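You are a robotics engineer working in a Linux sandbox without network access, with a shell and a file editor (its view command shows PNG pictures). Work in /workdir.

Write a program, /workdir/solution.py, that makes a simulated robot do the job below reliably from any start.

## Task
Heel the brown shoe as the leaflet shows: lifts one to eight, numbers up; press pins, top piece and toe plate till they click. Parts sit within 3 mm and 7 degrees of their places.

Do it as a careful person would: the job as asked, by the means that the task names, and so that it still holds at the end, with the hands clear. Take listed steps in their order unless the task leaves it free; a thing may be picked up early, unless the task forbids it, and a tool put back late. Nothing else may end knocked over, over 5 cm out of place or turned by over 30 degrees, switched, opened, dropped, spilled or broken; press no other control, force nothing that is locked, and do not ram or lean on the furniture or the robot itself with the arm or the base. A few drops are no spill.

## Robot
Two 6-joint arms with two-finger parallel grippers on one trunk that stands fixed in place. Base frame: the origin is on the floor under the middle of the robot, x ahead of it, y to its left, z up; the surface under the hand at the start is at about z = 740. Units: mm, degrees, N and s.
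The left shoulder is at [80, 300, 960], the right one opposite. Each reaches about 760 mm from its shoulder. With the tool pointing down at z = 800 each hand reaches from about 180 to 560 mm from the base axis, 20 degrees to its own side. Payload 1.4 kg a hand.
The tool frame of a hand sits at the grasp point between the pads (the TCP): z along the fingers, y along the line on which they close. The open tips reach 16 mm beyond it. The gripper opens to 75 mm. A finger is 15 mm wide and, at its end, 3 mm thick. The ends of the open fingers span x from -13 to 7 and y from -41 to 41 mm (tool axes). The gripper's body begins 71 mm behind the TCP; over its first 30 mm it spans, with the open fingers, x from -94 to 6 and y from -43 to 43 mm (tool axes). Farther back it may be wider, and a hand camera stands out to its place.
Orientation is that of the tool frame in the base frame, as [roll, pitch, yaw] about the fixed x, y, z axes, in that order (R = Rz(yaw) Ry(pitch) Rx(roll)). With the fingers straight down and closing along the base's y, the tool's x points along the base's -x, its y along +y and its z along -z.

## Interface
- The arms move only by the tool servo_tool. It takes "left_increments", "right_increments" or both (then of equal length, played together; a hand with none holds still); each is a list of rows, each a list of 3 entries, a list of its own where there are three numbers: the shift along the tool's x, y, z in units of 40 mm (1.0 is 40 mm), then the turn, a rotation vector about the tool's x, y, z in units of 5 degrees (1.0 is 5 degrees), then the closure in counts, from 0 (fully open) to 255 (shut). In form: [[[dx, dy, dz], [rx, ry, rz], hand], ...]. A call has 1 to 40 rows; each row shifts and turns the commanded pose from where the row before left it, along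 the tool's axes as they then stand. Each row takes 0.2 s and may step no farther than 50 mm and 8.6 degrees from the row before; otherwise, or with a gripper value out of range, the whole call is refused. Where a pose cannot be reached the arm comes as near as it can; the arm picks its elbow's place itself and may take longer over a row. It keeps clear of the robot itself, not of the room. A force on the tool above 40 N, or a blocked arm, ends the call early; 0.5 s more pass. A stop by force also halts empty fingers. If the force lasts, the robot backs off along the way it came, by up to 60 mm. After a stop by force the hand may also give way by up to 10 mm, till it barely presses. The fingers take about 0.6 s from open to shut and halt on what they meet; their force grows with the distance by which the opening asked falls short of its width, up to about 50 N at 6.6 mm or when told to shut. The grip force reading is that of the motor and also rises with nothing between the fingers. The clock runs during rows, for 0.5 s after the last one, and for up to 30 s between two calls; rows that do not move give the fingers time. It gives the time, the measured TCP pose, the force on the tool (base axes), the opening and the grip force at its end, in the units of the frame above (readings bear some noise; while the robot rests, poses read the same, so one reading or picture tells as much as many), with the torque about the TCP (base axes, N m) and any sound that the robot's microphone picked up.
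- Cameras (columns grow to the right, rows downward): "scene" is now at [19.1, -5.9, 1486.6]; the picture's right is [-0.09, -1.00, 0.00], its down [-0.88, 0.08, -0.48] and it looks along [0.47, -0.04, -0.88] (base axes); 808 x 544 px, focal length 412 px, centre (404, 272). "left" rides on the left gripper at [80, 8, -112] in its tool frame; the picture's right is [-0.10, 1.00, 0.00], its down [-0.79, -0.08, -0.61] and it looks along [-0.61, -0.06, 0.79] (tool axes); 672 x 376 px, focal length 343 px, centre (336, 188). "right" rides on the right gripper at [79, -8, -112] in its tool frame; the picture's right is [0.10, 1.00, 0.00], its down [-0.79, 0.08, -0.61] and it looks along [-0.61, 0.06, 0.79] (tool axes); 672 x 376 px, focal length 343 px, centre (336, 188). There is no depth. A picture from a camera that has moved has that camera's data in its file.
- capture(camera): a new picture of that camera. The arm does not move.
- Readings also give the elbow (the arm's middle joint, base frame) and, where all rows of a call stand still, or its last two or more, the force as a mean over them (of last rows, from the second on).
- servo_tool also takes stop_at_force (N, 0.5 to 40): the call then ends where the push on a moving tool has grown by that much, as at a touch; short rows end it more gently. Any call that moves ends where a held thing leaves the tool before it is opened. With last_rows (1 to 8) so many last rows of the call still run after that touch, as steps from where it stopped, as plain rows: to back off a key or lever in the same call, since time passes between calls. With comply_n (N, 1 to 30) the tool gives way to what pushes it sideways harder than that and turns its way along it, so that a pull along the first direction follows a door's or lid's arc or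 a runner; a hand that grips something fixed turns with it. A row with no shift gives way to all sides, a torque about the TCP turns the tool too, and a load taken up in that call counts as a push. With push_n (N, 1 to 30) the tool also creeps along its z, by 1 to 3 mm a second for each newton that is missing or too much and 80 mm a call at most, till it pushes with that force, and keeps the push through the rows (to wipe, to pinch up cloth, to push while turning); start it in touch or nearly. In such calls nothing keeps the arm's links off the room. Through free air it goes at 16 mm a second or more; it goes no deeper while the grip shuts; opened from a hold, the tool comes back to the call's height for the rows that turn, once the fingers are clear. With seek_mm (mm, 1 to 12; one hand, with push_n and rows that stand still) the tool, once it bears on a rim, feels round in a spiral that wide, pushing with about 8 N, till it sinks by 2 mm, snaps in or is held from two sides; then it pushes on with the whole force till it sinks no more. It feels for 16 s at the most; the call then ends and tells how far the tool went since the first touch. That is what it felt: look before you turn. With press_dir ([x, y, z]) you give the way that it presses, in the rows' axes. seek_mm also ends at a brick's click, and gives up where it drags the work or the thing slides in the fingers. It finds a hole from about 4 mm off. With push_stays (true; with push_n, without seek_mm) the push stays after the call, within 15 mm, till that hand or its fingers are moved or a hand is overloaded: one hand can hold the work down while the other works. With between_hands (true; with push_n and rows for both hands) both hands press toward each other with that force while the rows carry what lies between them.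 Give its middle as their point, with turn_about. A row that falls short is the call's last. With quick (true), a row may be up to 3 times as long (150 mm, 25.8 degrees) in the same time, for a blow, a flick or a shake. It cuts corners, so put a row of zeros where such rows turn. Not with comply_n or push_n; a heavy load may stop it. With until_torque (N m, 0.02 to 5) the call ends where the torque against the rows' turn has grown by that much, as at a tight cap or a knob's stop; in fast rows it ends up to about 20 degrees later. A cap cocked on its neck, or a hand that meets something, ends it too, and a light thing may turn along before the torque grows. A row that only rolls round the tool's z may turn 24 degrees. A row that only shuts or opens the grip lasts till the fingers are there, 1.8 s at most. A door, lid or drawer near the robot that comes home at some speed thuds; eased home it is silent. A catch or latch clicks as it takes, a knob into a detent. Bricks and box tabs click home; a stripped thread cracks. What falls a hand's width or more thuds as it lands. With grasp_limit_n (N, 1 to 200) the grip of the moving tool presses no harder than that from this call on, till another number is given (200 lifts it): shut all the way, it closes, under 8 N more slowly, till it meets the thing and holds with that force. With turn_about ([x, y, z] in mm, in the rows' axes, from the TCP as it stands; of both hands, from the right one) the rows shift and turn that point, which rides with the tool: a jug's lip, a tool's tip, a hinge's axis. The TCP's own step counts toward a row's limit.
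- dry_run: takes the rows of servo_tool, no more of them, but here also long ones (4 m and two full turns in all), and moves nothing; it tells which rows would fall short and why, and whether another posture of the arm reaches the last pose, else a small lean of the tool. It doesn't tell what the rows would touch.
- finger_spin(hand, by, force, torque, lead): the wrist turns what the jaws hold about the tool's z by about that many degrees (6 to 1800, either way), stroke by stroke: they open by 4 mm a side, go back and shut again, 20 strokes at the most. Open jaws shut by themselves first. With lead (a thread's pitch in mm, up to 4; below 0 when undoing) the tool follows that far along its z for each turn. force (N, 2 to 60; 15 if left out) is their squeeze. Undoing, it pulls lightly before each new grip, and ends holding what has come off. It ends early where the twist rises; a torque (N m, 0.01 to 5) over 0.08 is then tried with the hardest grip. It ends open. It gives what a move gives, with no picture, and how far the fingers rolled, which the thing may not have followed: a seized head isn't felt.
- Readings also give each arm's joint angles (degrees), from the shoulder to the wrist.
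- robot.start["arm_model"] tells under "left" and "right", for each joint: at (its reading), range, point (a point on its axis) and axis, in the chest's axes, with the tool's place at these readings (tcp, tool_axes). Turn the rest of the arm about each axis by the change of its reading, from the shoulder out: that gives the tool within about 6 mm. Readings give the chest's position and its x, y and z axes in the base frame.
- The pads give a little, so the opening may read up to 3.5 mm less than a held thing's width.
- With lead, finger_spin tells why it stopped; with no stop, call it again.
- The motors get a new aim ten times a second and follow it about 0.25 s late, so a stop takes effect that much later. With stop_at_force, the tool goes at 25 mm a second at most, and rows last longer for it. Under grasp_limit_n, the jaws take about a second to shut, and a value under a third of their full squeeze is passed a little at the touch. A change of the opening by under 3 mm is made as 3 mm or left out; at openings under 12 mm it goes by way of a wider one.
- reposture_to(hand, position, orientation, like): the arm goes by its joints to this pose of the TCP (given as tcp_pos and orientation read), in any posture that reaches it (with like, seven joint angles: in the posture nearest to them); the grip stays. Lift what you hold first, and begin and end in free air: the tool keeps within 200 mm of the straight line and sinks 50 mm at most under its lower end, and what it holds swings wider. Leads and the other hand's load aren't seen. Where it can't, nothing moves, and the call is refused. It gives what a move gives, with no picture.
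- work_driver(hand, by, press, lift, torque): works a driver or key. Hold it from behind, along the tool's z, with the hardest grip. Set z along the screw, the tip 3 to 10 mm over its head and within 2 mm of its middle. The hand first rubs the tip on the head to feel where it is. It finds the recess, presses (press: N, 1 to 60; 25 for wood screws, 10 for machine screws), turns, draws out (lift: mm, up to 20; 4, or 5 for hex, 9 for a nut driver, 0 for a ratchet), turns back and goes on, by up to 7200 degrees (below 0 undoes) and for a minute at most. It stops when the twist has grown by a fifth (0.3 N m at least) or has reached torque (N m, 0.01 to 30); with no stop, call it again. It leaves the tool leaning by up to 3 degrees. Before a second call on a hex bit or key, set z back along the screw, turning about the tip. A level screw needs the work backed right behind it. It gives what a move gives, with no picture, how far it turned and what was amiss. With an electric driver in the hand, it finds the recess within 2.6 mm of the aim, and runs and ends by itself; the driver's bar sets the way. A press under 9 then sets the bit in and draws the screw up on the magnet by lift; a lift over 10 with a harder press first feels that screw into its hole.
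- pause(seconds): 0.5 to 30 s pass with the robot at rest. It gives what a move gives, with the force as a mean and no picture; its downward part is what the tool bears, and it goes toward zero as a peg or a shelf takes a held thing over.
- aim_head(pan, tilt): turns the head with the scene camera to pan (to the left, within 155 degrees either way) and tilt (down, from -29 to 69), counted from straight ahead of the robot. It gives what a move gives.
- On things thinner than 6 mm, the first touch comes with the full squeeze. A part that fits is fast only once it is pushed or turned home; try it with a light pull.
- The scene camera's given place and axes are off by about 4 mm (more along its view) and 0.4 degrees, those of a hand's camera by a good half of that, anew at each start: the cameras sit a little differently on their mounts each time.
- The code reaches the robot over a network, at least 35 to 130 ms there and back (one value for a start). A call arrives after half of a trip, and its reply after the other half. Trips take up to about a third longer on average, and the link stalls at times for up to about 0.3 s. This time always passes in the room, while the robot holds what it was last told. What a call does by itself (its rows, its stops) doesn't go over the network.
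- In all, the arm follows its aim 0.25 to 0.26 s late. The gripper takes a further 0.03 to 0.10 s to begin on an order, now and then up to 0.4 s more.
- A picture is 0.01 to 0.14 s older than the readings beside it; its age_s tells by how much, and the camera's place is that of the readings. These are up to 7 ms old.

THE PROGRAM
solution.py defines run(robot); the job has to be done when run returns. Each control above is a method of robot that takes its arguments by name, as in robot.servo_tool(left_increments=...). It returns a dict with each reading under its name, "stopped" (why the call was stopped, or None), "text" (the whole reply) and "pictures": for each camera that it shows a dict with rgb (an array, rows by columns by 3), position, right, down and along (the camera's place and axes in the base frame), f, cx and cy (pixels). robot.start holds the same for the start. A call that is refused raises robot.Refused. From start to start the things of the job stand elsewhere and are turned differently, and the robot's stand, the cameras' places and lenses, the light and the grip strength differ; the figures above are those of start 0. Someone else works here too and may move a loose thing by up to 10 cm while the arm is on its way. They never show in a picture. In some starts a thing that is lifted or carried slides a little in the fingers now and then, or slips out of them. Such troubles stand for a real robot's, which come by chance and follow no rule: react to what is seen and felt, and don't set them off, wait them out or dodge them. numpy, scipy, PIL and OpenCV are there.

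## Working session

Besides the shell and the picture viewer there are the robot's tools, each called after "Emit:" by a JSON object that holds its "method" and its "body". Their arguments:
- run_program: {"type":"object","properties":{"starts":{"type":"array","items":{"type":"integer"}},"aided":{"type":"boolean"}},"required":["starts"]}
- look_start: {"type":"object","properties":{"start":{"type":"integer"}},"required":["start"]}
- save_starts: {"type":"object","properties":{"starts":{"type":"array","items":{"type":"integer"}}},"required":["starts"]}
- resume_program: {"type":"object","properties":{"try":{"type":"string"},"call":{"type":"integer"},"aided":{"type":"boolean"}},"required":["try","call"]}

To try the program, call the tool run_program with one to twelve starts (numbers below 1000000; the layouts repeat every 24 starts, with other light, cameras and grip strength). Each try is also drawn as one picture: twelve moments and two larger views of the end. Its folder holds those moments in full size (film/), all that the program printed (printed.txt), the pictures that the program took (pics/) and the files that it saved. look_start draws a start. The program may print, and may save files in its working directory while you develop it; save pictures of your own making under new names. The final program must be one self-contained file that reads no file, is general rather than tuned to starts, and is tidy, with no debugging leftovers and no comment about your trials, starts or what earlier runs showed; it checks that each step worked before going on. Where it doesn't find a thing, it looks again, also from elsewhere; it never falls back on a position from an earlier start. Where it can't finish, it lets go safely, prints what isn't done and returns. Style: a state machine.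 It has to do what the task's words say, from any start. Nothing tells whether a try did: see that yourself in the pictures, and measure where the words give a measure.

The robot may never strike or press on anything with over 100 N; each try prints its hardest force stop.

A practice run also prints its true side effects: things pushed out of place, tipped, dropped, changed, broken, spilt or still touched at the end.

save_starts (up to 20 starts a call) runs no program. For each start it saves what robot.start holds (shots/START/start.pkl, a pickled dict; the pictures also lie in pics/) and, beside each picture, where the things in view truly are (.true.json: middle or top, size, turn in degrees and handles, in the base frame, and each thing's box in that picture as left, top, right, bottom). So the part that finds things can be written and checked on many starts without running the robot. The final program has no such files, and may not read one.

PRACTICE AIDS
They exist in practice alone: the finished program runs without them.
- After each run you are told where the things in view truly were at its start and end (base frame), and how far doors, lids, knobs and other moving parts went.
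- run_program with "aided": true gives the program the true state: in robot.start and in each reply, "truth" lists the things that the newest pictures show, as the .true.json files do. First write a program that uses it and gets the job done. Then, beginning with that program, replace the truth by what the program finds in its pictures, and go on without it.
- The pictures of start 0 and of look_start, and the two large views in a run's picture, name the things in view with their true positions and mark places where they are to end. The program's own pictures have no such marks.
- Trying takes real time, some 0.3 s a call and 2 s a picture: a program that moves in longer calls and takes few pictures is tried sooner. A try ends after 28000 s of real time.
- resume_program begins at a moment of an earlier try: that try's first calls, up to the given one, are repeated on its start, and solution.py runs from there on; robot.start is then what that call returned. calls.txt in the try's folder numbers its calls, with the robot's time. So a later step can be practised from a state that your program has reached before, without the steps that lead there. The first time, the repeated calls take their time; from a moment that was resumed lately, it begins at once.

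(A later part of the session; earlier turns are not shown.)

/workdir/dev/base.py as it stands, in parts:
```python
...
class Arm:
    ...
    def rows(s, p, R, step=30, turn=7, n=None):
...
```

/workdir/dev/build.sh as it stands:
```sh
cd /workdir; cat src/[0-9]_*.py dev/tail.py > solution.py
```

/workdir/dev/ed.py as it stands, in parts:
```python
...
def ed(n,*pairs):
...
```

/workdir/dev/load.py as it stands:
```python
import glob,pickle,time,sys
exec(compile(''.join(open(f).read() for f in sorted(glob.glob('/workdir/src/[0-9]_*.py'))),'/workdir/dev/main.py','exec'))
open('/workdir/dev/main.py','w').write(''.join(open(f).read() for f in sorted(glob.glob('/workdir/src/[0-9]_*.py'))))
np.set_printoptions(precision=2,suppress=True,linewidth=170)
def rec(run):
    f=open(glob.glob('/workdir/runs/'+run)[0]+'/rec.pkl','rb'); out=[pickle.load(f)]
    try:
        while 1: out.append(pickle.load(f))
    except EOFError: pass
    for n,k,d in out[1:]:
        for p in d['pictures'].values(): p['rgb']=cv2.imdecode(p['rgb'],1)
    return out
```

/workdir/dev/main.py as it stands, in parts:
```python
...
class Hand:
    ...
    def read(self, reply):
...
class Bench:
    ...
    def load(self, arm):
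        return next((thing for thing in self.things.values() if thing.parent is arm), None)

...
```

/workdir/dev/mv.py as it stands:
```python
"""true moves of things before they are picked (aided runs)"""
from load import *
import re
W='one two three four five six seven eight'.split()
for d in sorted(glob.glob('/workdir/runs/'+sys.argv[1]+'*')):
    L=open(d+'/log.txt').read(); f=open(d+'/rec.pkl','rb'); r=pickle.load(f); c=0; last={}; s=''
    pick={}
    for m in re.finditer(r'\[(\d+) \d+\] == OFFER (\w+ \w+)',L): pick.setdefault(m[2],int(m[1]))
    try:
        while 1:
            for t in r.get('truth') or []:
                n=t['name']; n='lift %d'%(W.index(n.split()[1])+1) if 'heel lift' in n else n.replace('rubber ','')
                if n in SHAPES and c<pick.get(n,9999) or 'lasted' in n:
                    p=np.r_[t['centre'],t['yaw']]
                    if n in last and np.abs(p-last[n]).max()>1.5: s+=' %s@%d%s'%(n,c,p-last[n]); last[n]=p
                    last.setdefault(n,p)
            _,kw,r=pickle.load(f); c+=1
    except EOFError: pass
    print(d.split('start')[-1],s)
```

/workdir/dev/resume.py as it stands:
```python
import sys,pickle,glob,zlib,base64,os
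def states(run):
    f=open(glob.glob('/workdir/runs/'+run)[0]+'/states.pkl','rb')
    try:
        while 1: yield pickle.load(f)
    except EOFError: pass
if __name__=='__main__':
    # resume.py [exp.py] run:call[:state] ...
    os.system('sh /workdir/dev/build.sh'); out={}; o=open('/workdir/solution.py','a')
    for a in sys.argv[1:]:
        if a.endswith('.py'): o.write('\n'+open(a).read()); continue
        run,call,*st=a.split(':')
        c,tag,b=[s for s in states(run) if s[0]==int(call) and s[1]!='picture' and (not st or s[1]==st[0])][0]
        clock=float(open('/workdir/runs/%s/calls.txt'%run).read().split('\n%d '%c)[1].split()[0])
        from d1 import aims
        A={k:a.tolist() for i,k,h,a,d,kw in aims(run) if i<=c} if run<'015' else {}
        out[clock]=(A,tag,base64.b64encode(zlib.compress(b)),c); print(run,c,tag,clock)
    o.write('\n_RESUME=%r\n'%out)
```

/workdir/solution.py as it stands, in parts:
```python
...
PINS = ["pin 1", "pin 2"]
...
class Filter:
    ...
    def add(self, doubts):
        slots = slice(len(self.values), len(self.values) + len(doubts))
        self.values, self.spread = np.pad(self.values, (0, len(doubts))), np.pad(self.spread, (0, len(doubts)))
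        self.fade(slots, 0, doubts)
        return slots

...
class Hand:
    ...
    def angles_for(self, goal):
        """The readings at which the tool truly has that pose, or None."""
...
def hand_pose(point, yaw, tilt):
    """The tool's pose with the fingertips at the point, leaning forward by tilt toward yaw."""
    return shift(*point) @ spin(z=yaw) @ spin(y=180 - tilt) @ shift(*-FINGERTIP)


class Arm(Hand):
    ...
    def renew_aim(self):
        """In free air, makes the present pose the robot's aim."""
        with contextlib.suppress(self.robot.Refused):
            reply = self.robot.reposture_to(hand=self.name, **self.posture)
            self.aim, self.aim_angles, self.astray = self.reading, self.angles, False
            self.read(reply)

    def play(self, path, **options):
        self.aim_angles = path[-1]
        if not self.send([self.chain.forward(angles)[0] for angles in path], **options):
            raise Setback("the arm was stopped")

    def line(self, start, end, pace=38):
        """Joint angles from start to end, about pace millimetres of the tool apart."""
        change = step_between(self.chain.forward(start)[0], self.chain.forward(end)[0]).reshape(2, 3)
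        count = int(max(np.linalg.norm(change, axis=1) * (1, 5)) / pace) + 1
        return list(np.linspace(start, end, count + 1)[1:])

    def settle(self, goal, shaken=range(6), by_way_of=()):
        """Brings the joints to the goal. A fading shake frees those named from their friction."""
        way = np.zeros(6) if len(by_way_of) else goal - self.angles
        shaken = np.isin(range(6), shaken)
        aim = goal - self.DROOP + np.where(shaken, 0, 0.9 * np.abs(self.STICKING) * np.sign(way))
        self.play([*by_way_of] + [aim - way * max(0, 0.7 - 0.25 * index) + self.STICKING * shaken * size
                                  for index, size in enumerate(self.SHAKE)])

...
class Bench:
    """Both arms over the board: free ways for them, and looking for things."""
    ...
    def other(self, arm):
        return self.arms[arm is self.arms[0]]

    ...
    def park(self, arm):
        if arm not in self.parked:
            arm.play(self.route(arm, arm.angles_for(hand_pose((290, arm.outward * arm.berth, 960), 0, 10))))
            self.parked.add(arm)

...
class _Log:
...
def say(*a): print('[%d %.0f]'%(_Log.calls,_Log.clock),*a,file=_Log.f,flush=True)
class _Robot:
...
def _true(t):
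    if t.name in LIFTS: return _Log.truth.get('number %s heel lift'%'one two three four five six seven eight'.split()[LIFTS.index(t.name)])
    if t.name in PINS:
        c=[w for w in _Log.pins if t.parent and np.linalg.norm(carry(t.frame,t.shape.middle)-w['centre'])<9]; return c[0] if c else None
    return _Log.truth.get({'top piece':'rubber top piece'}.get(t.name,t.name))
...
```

```bash
cd /workdir; cat dev/off.py | head -60; python - <<'E'
import pickle
f=open('runs/025_start56/rec.pkl','rb'); st=pickle.load(f); R=[]
try:
    while 1: R.append(pickle.load(f))
except EOFError: pass
for i in (307,331,334):
    n,kw,e=R[i-1]; print(i,n,e['text'][:900]); print()
E
python dev/mv.py 025 | tail -20
```

```text
"""offline: jobs and pictures of a run"""
import sys,io; sys.path.insert(0,'/workdir/dev')
import load
from load import *
from resume import states
class _Seat(Seat):
    def __new__(c,*a): return Seat(*a[:3])
def unpickle(data):
    class U(pickle.Unpickler):
        def persistent_load(s,i): return None if i=='robot' else i if isinstance(i,tuple) else _Seat if i=='Seat' else getattr(load,i)
    job=U(io.BytesIO(data)).load()
    for t in job.bench.things.values():
        if t.name not in PINS: t.shape=SHAPES[t.name]
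    return job
def pictures(run,want=lambda st,name:True):
    """call, state, job, arm, picture (job as before the picture)"""
    f=open('/workdir/runs/'+run+'/rec.pkl','rb'); R=[pickle.load(f)]
    try:
        while 1: R.append(pickle.load(f))
    except EOFError: pass
    st=None; c0=None
    for c,tag,b in states(run):
        if c0 is None: c0=c
        if tag!='picture': st=tag; continue
        job=unpickle(b)
        if not want(st,job.part.name if job.part else '') or c-c0>=len(R): continue
        n,kw,d=R[c-c0]; shot=dict(d['pictures'][kw['camera']]); shot['rgb']=cv2.imdecode(shot['rgb'],1); job.truth=d.get('truth'); job.shot=shot
        yield c,st,job,job.bench.arms[kw['camera']=='right'],Picture(shot)
307 servo_tool clock: 520.9
left_tcp_pos: [288.9, 350.7, 975.7]
left_orientation: [179.0, 9.4, -177.1]
left_force: [3.4, -0.6, 1.1]
left_ft_torque: [0.06, 0.08, 0.09]
left_opening: 67.5
left_finger_force: 0.0
left_joint angles: [-11.2, -7.5, 0.0, 111.6, 66.4, 89.6, -8.2]
left_elbow: [46.1, 296.9, 1221.8]
right_tcp_pos: [258.8, 9.0, 798.2]
right_orientation: [-179.7, 2.5, -106.9]
right_force: [-1.1, -2.6, -0.9]
right_ft_torque: [0.02, -0.02, -0.01]
right_opening: 67.5
right_finger_force: 0.1
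right_joint angles: [58.8, 37.9, 0.0, 96.4, 43.3, 89.7, -14.3]
right_elbow: [153.9, -143.9, 1168.0]
right joints allow a turn about the tool's z of: [140.0, -40.0]
chest position: [-0.1, 0.1, 959.9]
chest axes: [[1.0, 0.0, 0.0], [0.0, 1.0, 0.0], [0.0, 0.0, 1.0]]

331 servo_tool clock: 562.9
left_tcp_pos: [288.3, 352.1, 976.2]
left_orientation: [178.8, 9.0, -176.8]
left_force: [2.3, -0.6, 1.3]
left_ft_torque: [0.03, 0.03, 0.05]
left_opening: 67.5
left_finger_force: 0.1
left_joint angles: [-11.4, -7.2, 0.0, 111.3, 66.8, 89.9, -8.1]
left_elbow: [46.9, 297.0, 1222.0]
right_tcp_pos: [258.1, 9.5, 789.7]
right_orientation: [-157.5, 9.9, -100.8]
right_force: [1.7, 1.5, -0.3]
right_ft_torque: [-0.07, 0.01, 0.02]
right_opening: 67.5
right_finger_force: 0.0
right_joint angles: [67.7, 31.2, 0.0, 113.5, 21.0, 110.1, -12.1]
right_elbow: [119.1, -155.0, 1185.9]
right joints allow a turn about the tool's z of: [20.0, -20.0]
chest position: [-0.1, 0.1, 959.9]
chest axes: [[1.0, 0.0, 0.0], [0.0, 1.0, 0.0], [0.0, 0.0, 1.0]]

334 servo_tool clock: 568.0
left_tcp_pos: [288.0, 352.3, 976.4]
left_orientation: [178.8, 9.0, -176.8]
left_force: [2.4, -0.6, 1.3]
left_ft_torque: [0.04, 0.05, 0.04]
left_opening: 67.5
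left_finger_force: 0.0
left_joint angles: [-11.4, -7.2, 0.0, 111.3, 66.8, 89.9, -8.1]
left_elbow: [46.9, 297.0, 1222.0]
right_tcp_pos: [258.4, 13.9, 781.4]
right_orientation: [-157.9, 12.8, -101.3]
right_force: [-1.3, -2.5, 1.1]
right_ft_torque: [0.05, -0.01, -0.01]
right_opening: 67.5
right_finger_force: 0.1
right_joint angles: [67.5, 31.4, 0.0, 115.7, 16.1, 109.2, -11.6]
right_elbow: [119.8, -154.1, 1184.9]
right joints allow a turn about the tool's z of: [10.0, -20.0]
chest position: [-0.1, 0.1, 959.9]
chest axes: [[1.0, 0.0, 0.0], [0.0, 1.0, 0.0], [0.0, 0.0, 1.0]]

37 
39 
40 
41 
44 
45  toe plate@346[0. 1. 2. 1.] toe plate@347[ 0. -1. -2. -1.]
47 
52 
56 
60 
62 
66 
```

View /workdir/runs/025_start56/film.png

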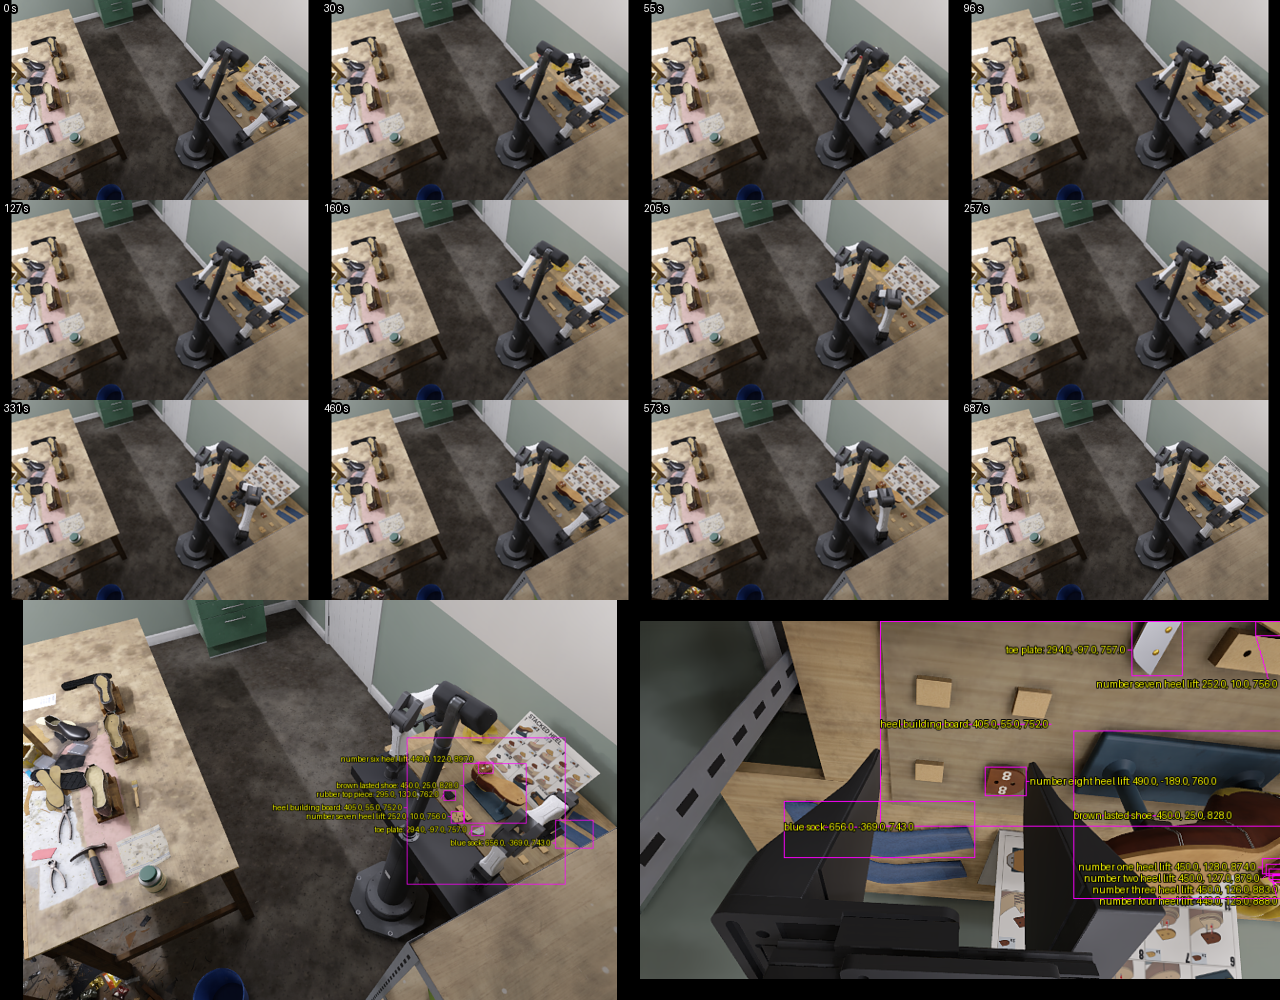

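```bash
cd /workdir; sed -n '296,310p' runs/025_start56/calls.txt | cut -c1-200; python - <<'E'
import pickle
f=open('runs/025_start56/rec.pkl','rb'); st=pickle.load(f); R=[]
try:
    while 1: R.append(pickle.load(f))
except EOFError: pass
for i in range(296,308):
    n,kw,e=R[i-1]; print(i,n,[k for k in kw],e.get('left_tcp_pos'),e.get('right_tcp_pos'),e.get('right_orientation'),e.get('stopped'))
E
for s in 52 60; do grep -n "settle \[0, 1, 2, 3, 4, 5\]\|plan\|!!.*stopp" runs/025_start$s/log.txt | grep -A14 '!!' | cut -c1-190; done
```

```text
296 500.4 s servo_tool
297 502.2 s servo_tool
298 503.9 s servo_tool
299 504.8 s servo_tool
300 506.0 s servo_tool
301 507.2 s servo_tool
302 508.9 s servo_tool
303 509.7 s reposture_to
304 509.9 s capture
305 513.4 s servo_tool
306 516.0 s servo_tool
307 520.9 s servo_tool
308 521.0 s capture
309 522.0 s servo_tool
310 523.2 s servo_tool
296 servo_tool ['left_increments'] [298.2, 8.6, 783.8] [293.1, -273.3, 973.5] [-179.1, 8.9, -178.9] None
297 servo_tool ['left_increments', 'grasp_limit_n'] [298.5, 8.2, 783.8] [293.0, -273.4, 973.5] [-179.1, 8.9, -178.9] None
298 servo_tool ['left_increments'] [296.9, 11.0, 852.2] [293.0, -273.4, 973.5] [-179.1, 8.9, -178.9] stopped in row 6 (left hand): the held thing left the tool; the commanded pose is now the measured one
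299 servo_tool ['left_increments'] [297.1, 11.1, 852.3] [293.1, -273.3, 973.5] [-179.0, 8.9, -178.8] None
300 servo_tool ['left_increments'] [297.3, 11.2, 852.4] [293.1, -273.3, 973.5] [-179.0, 8.9, -178.8] None
301 servo_tool ['left_increments'] [299.7, 8.6, 864.1] [293.1, -273.3, 973.5] [-179.0, 8.9, -178.8] None
302 servo_tool ['left_increments'] [252.8, 15.9, 966.7] [293.1, -273.3, 973.5] [-179.0, 8.9, -178.8] None
303 reposture_to ['hand', 'position', 'orientation', 'like'] [253.1, 15.9, 967.1] [293.1, -273.3, 973.5] [-179.0, 8.9, -178.8] None
304 capture ['camera'] None None None None
305 servo_tool ['right_increments'] [253.1, 15.8, 967.1] [293.0, -273.3, 973.5] [-179.0, 8.9, -178.8] None
306 servo_tool ['left_increments'] [289.1, 350.6, 975.9] [293.0, -273.2, 973.5] [-179.0, 8.9, -178.8] None
307 servo_tool ['right_increments'] [288.9, 350.7, 975.7] [258.8, 9.0, 798.2] [-179.7, 2.5, -106.9] None
544:[358 602] !! servo_tool {'stopped': 'stopped in row 2 (right hand): the held thing left the tool; the commanded pose is now the measured one'}
552:[365 610] plan toe plate right tilt 29 yaw 2 z 916.6 to shoe [ 5. 37. 70. 45. 77. 12.] [12. 39. 66. 49. 94. 12.]
553:[367 615]   settle [0, 1, 2, 3, 4, 5] [ 5. 37. 65. 51. 77. 12.] dq [ 0.06  0.08  0.11 -0.05  0.09 -0.05] dp [-0.25  0.19 -1.29]
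564:[373 624]   settle [0, 1, 2, 3, 4, 5] [11. 40. 58. 58. 94. 12.] dq [-0.04 -0.15  0.33 -0.27 -0.09  0.1 ] dp [-0.06  0.   -0.23]
581:[385 641]   settle [0, 1, 2, 3, 4, 5] [12. 42. 54. 61. 89.  1.] dq [ 0.05  0.19  0.21 -0.19 -0.16 -0.07] dp [-0.16  0.82 -2.48]
346:[220 342] !! servo_tool {'stopped': 'stopped in row 16 (right hand): the held thing left the tool; the commanded pose is now the measured one'}
358:[230 357] plan lift 4 right tilt 46 yaw 1 z 910.2 to shoe [ 31.  15. 110.  14. 113.  22.] [ 48.  49.  61.  36. 124.  38.]
359:[232 363]   settle [0, 1, 2, 3, 4, 5] [ 31.  14. 106.  19. 113.  22.] dq [ 0.08 -0.03 -0.03 -0.08 -0.04 -0.07] dp [0.05 0.87 0.54]
371:[241 378]   settle [0, 1, 2, 3, 4, 5] [ 48.  48.  51.  46. 124.  37.] dq [ 0.04 -0.12  0.31 -0.31 -0.07 -0.01] dp [-0.25  0.55 -0.26]
392:[253 392] plan lift 5 left tilt 22 yaw 1 z 762.7 to shoe [ 6. 47. 87. 24. 91. 11.] [28. 42. 64. 54. 99. 31.]
393:[256 401]   settle [0, 1, 2, 3, 4, 5] [ 6. 45. 85. 28. 92. 10.] dq [-0.1   0.31 -0.02  0.06  0.19 -0.21] dp [-0.89  1.68 -2.47]
404:[262 414]   settle [0, 1, 2, 3, 4, 5] [28. 44. 52. 65. 99. 30.] dq [0.01 0.55 0.08 0.02 0.12 0.01] dp [-0.31  0.49 -4.97]
433:[279 435] plan lift 6 left tilt 22 yaw 0 z 763.2 to shoe [ -9.  28. 122.   8.  86.  -4.] [28. 42. 63. 55. 99. 31.]
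434:[281 442]   settle [0, 1, 2, 3, 4, 5] [ -9.  24. 121.  13.  86.  -4.] dq [-0.05  0.28 -0.06  0.19  0.44 -0.13] dp [-1.42  1.47 -1.68]
450:[291 462]   settle [0, 1, 2, 3, 4, 5] [28. 43. 53. 65. 99. 30.] dq [-0.14  0.44  0.35  0.1   0.14 -0.01] dp [-0.86  2.29 -5.46]
471:[302 472] plan lift 7 right tilt 22 yaw 0 z 760.8 to block [ -6.  28. 121.   9.  90.  -5.] [ 46.  32. 111.  21. 108.  44.]
472:[305 481]   settle [0, 1, 2, 3, 4, 5] [ -6.  24. 120.  14.  90.  -5.] dq [ 0.15 -0.19  0.15 -0.06  0.06  0.04] dp [-0.17  0.82  0.58]
482:[310 492]   settle [0, 1, 2, 3, 4, 5] [ 46.  30. 109.  27. 108.  44.] dq [ 0.02  0.08 -0.18 -0.01 -0.02  0.16] dp [0.61 0.98 0.24]
492:[316 498] plan lift 7 left tilt 22 yaw 0 z 769.3 to shoe [ 52.  41.  96.  28. 106.  54.] [28. 42. 62. 56. 99. 31.]
493:[319 507]   settle [0, 1, 2, 3, 4, 5] [ 52.  39.  94.  33. 106.  54.] dq [-0.06  0.35 -0.12  0.28 -0.33 -0.08] dp [-1.26  0.81 -2.24]
```

```bash
cd /workdir; cat src/[1-6]_*.py > solution.py; cat >> solution.py <<'E'

def run(robot):
    np.set_printoptions(precision=2, suppress=True, linewidth=200)
    b=Bench(robot); L,R=b.arms
    qL=L.angles_for(hand_pose((330,300,980),0,10)); qR=R.angles_for(hand_pose((330,-300,980),0,10))
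    d=np.array([6,-6,6,8,8,8.])
    def chk(a,q,t):
        a.settle(q,by_way_of=a.line(a.angles,q)); print(t,a.name,a.angles-q)
    chk(L,qL,'base'); chk(R,qR,'base')
    L.play(L.line(L.angles,qL+d)); print('lag',L.angles-qL-d)
    R.renew_aim(); chk(L,qL,'after other repostured'); chk(R,qR,'after reposture')
    L.renew_aim(); chk(L,qL,'after own reposture')
    L.play(L.line(L.angles,qL+d)); print('lag',L.angles-qL-d)
    try: R.play(R.line(R.angles,qR+d),stop_at_force=0.5)
    except Setback as e: print(e)
    chk(L,qL,'after other stopped')
E
```

```text
(no output)
```

Emit:
{"method": "run_program", "body": {"starts": [47], "aided": true}}

```text
start 47: the program ran to its end; ended at 21 s after 11 calls; force stops 0; side effects: none; picture: runs/026_start47/film.png
truly, at the start (base frame, mm): number one heel lift middle [540.0, 255.0, 760.0], turned -90.0 degrees; number two heel lift middle [425.0, -331.0, 760.0], turned -90.0 degrees; number three heel lift middle [425.0, 147.0, 760.0], turned -90.0 degrees; number four heel lift middle [540.0, -439.0, 760.0], turned -90.0 degrees; number five heel lift middle [540.0, 145.0, 760.0], turned -90.0 degrees; number six heel lift middle [425.0, 248.0, 760.0], turned -90.0 degrees; number seven heel lift middle [425.0, -443.0, 760.0], turned -90.0 degrees; number eight heel lift middle [540.0, -339.0, 760.0], turned -90.0 degrees; heel pin middle [345.0, -115.0, 775.0], turned -90.0 degrees; heel pin middle [345.0, -160.0, 775.0], turned -90.0 degrees; toe plate middle [344.0, -247.0, 757.0], turned -90.0 degrees; brown lasted shoe middle [500.0, -125.0, 828.0], turned -90.0 degrees; heel building board middle [455.0, -95.0, 752.0], turned -90.0 degrees; red flannel middle [719.0, 456.0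, 758.0], its own corners [[663.0, 508.0, 741.0], [694.0, 401.0, 741.0], [825.0, 381.0, 741.0], [774.0, 567.0, 741.0]], 35% lying open; heel leaflet middle [750.0, -130.0, 873.0], turned -95.0 degrees; blue sock middle [706.0, -519.0, 743.0], its own corners (two of the hem, then the upper outer ends) [[647.0, -661.0, 745.0], [777.0, -529.0, 744.0], [722.0, -355.0, 745.0], [664.0, -377.0, 748.0]], the middle of its top edge [693.0, -539.0, 743.0], 100% lying open
truly, at the end (base frame, mm): number one heel lift middle [540.0, 255.0, 760.0], turned -90.0 degrees; number two heel lift middle [425.0, -331.0, 760.0], turned -90.0 degrees; number three heel lift middle [425.0, 147.0, 760.0], turned -90.0 degrees; number four heel lift middle [540.0, -439.0, 760.0], turned -90.0 degrees; number five heel lift middle [540.0, 145.0, 760.0], turned -90.0 degrees; number six heel lift middle [425.0, 248.0, 760.0], turned -90.0 degrees; number seven heel lift middle [425.0, -443.0, 760.0], turned -90.0 degrees; number eight heel lift middle [540.0, -339.0, 760.0], turned -90.0 degrees; heel pin middle [345.0, -115.0, 775.0], turned -90.0 degrees; heel pin middle [345.0, -160.0, 775.0], turned -90.0 degrees; rubber top piece middle [345.0, -20.0, 762.0], turned -90.0 degrees; toe plate middle [344.0, -247.0, 757.0], turned -90.0 degrees; brown lasted shoe middle [500.0, -125.0, 828.0], turned -90.0 degrees; heel building board middle [455.0, -95.0, 752.0], turned -90.0 degrees
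base left [-0.01 -0.22  0.16 -0.24 -0.12 -0.11]
base right [ 0.07 -0.01 -0.21  0.01 -0.12 -0.13]
lag [-0.44  0.21 -0.43 -0.52 -0.48 -0.49]
after other repostured left [-0.   -0.16 -0.06  0.02 -0.   -0.  ]
after reposture right [ 0.05 -0.11 -0.11 -0.18 -0.13 -0.15]
after own reposture left [ 0.02 -0.19 -0.07 -0.14 -0.08  0.12]
lag [-0.43  0.31 -0.19 -0.79 -0.5  -0.68]
the arm was stopped
after other stopped left [-0.15  0.35 -0.4  -0.64 -0.5  -0.55]
```

```bash
cd /workdir; cat > dev/slips.py <<'E'
import pickle,glob,sys,numpy as np
for d in sorted(sum((glob.glob('/workdir/runs/%s_*'%r) for r in sys.argv[1:]),[])):
    try: log=open(d+'/log.txt').read()
    except: continue
    if 'left the tool' not in log: continue
    f=open(d+'/rec.pkl','rb'); st=pickle.load(f); R=[]
    try:
        while 1: R.append(pickle.load(f))
    except EOFError: pass
    for i,(n,kw,e) in enumerate(R):
        if 'left the tool' in str(e.get('stopped')):
            s='left' if 'left_increments' in kw else 'right'
            prev=[r[2] for r in R[:i] if s+'_tcp_pos' in r[2]][-1]
            line=[l for l in log.split('\n') if l.startswith('[%d '%(i+1)) and 'XX' in l]
            print(d[-11:],i+1,e['stopped'][:20],'of',len(kw[s+'_increments']),'from',prev[s+'_tcp_pos'],'at',e[s+'_tcp_pos'],e[s+'_orientation'],'open',e[s+'_opening'],e.get('heard'),line[:1])
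            name=line[0].split('XX ')[1].split(' ',1)[1].split(' the')[0] if line else ''
            key={'top piece':'rubber top','toe plate':'toe plate'}.get(name) or ('heel pin' if 'pin' in name else 'number '+'x one two three four five six seven eight'.split()[int(name[-1])])
            for n2,k2,e2 in R[i:]:
                t=[t for t in e2.get('truth') or [] if key in t['name']]
                if t: print('    ->',[(t['centre'],t['yaw'],t['tilt']) for t in t]); break
E
python dev/slips.py 014 021 024 025
```

```text
021_start36 125 stopped in row 13 (l of 23 from [343.5, -36.2, 782.5] at [498.7, 76.0, 971.6] [-177.1, 22.9, -174.5] open 48.4 None ['[125 196] XX offer lift 2 the arm was stopped']
    -> [([470.0, 30.0, 884.0], -90.0, 8)]
025_start52 358 stopped in row 2 (ri of 14 from [556.6, -201.4, 942.4] at [555.6, -201.6, 955.9] [177.8, 22.6, 177.6] open 12.9 None ['[358 602] XX offer toe plate the arm was stopped']
    -> [([557.0, -205.0, 911.0], -90.0, 15)]
025_start56 298 stopped in row 6 (le of 27 from [298.5, 8.2, 783.8] at [296.9, 11.0, 852.2] [179.3, 10.3, -178.2] open 41.5 None ['[298 504] XX offer lift 7 the arm was stopped']
    -> [([252.0, 10.0, 756.0], -17.0, 22)]
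025_start60 220 stopped in row 16 (r of 33 from [538.7, -336.2, 770.8] at [413.0, -57.0, 981.3] [165.0, 39.2, 171.2] open 31.3 None ['[220 342] XX offer lift 4 the arm was stopped']
    -> [([473.0, -111.0, 910.0], -89.0, 0)]
```

```bash
cd /workdir; grep -n "other(" src/*.py dev/*.py | cut -c1-170; cat dev/ed.py; python - <<'E'
import sys; sys.path.insert(0,'dev')
from ed import ed
ed(5,'''        self.robot = robot
        self.aim, self.aim_angles''','''        self.robot = robot
        self.other = None
        self.aim, self.aim_angles''',
'''# after a stop, the aim is known only roughly''','''# after a stop of either arm, the aim is known only roughly''',
'''                self.aim, self.aim_angles, self.astray = self.reading, self.angles, True
''','''                for arm in (self, self.other):
                    arm.read(reply)
                    arm.aim, arm.aim_angles, arm.astray = arm.reading, arm.angles, True
''')
ed(6,'''        self.parked = set()

    def load''','''        self.arms[1].other, self.arms[0].other = self.arms
        self.parked = set()

    def load''','''    def other(self, arm):
        return self.arms[arm is self.arms[0]]

''','','self.park(self.other(arm))','self.park(arm.other)')
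ed(7,'bench.other(arm).berth','arm.other.berth','self.bench.other(self.arm))','self.arm.other)')
E
cat > dev/drop.py <<'E'

# ---- injected drops (development only)
_call=_Robot.__getattr__
class _Drop: rng=None; done=set(); first=0
def _getattr(s,name):
    call=_call(s,name)
    def new(**kw):
        j=getattr(_Log,'job',None)
        if _Drop.rng is None:
            _Drop.rng=np.random.default_rng(int(abs(sum(s.start['left_tcp_pos']))*1e3+np.asarray(s.start['pictures']['left']['rgb']).sum())); _Drop.first=_Drop.rng.integers(*FIRST)
        if name=='servo_tool' and j and j.part.parent is j.arm and j.part not in _Drop.done and 12-len(j.to_do)>=_Drop.first and _Drop.armed:
            key=j.arm.name+'_increments'; rows=kw.get(key,[])
            if len(rows)>14:
                _Drop.done.add(j.part); k=int(_Drop.rng.integers(2,len(rows)-8)); c=int(255*(1-min(j.arm.opening+5,75)/75))
                d=call(**{key:[[a,b,c if i>=k else h] for i,(a,b,h) in enumerate(rows[:k+2])]}); d['stopped']='injected'
                say('DROP',j.part.name,k,len(rows),d[j.arm.name+'_tcp_pos'],d.get('heard')); _Drop.watch=j.part; return d
        d=call(**kw)
        if name=='capture' and getattr(_Drop,'watch',None):
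            w=[t for t in _Log.pins if t['tilt']>10] if _Drop.watch.name in PINS else [t for t in [_true(_Drop.watch)] if t]
            if w: say('LANDED',_Drop.watch.name,w[0]['centre'],w[0]['yaw'],w[0]['tilt']); _Drop.watch=None
        return d
    return new
_Robot.__getattr__=_getattr
_Drop.armed=True
FIRST=(2,9)
E
sh dev/build.sh; cat dev/drop.py >> solution.py; python -c "import solution"
```

```text
src/6_bench.py:25:    def other(self, arm):
src/6_bench.py:94:        self.park(self.other(arm))
src/7_job.py:46:    apart = arm.outward * frame[1, 3] + bench.other(arm).berth
src/7_job.py:335:        for arm in (self.arm, self.bench.other(self.arm)):
dev/main.py:1036:    def other(self, arm):
dev/main.py:1105:        self.park(self.other(arm))
dev/main.py:1236:    apart = arm.outward * frame[1, 3] + bench.other(arm).berth
dev/main.py:1525:        for arm in (self.arm, self.bench.other(self.arm)):
import glob
def ed(n,*pairs):
    f=glob.glob(f'/workdir/src/{n}_*.py')[0] if isinstance(n,int) else '/workdir/'+n; s=open(f).read()
    for a,b in zip(pairs[::2],pairs[1::2]):
        if isinstance(a,tuple):
            i=s.index(a[0]); j=s.index(a[1],i+1) if a[1] else len(s); s=s[:i]+b+s[j:]
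        else:
            assert a in s,('missing',a); s=s.replace(a,b)
    open(f,'w').write(s)
```

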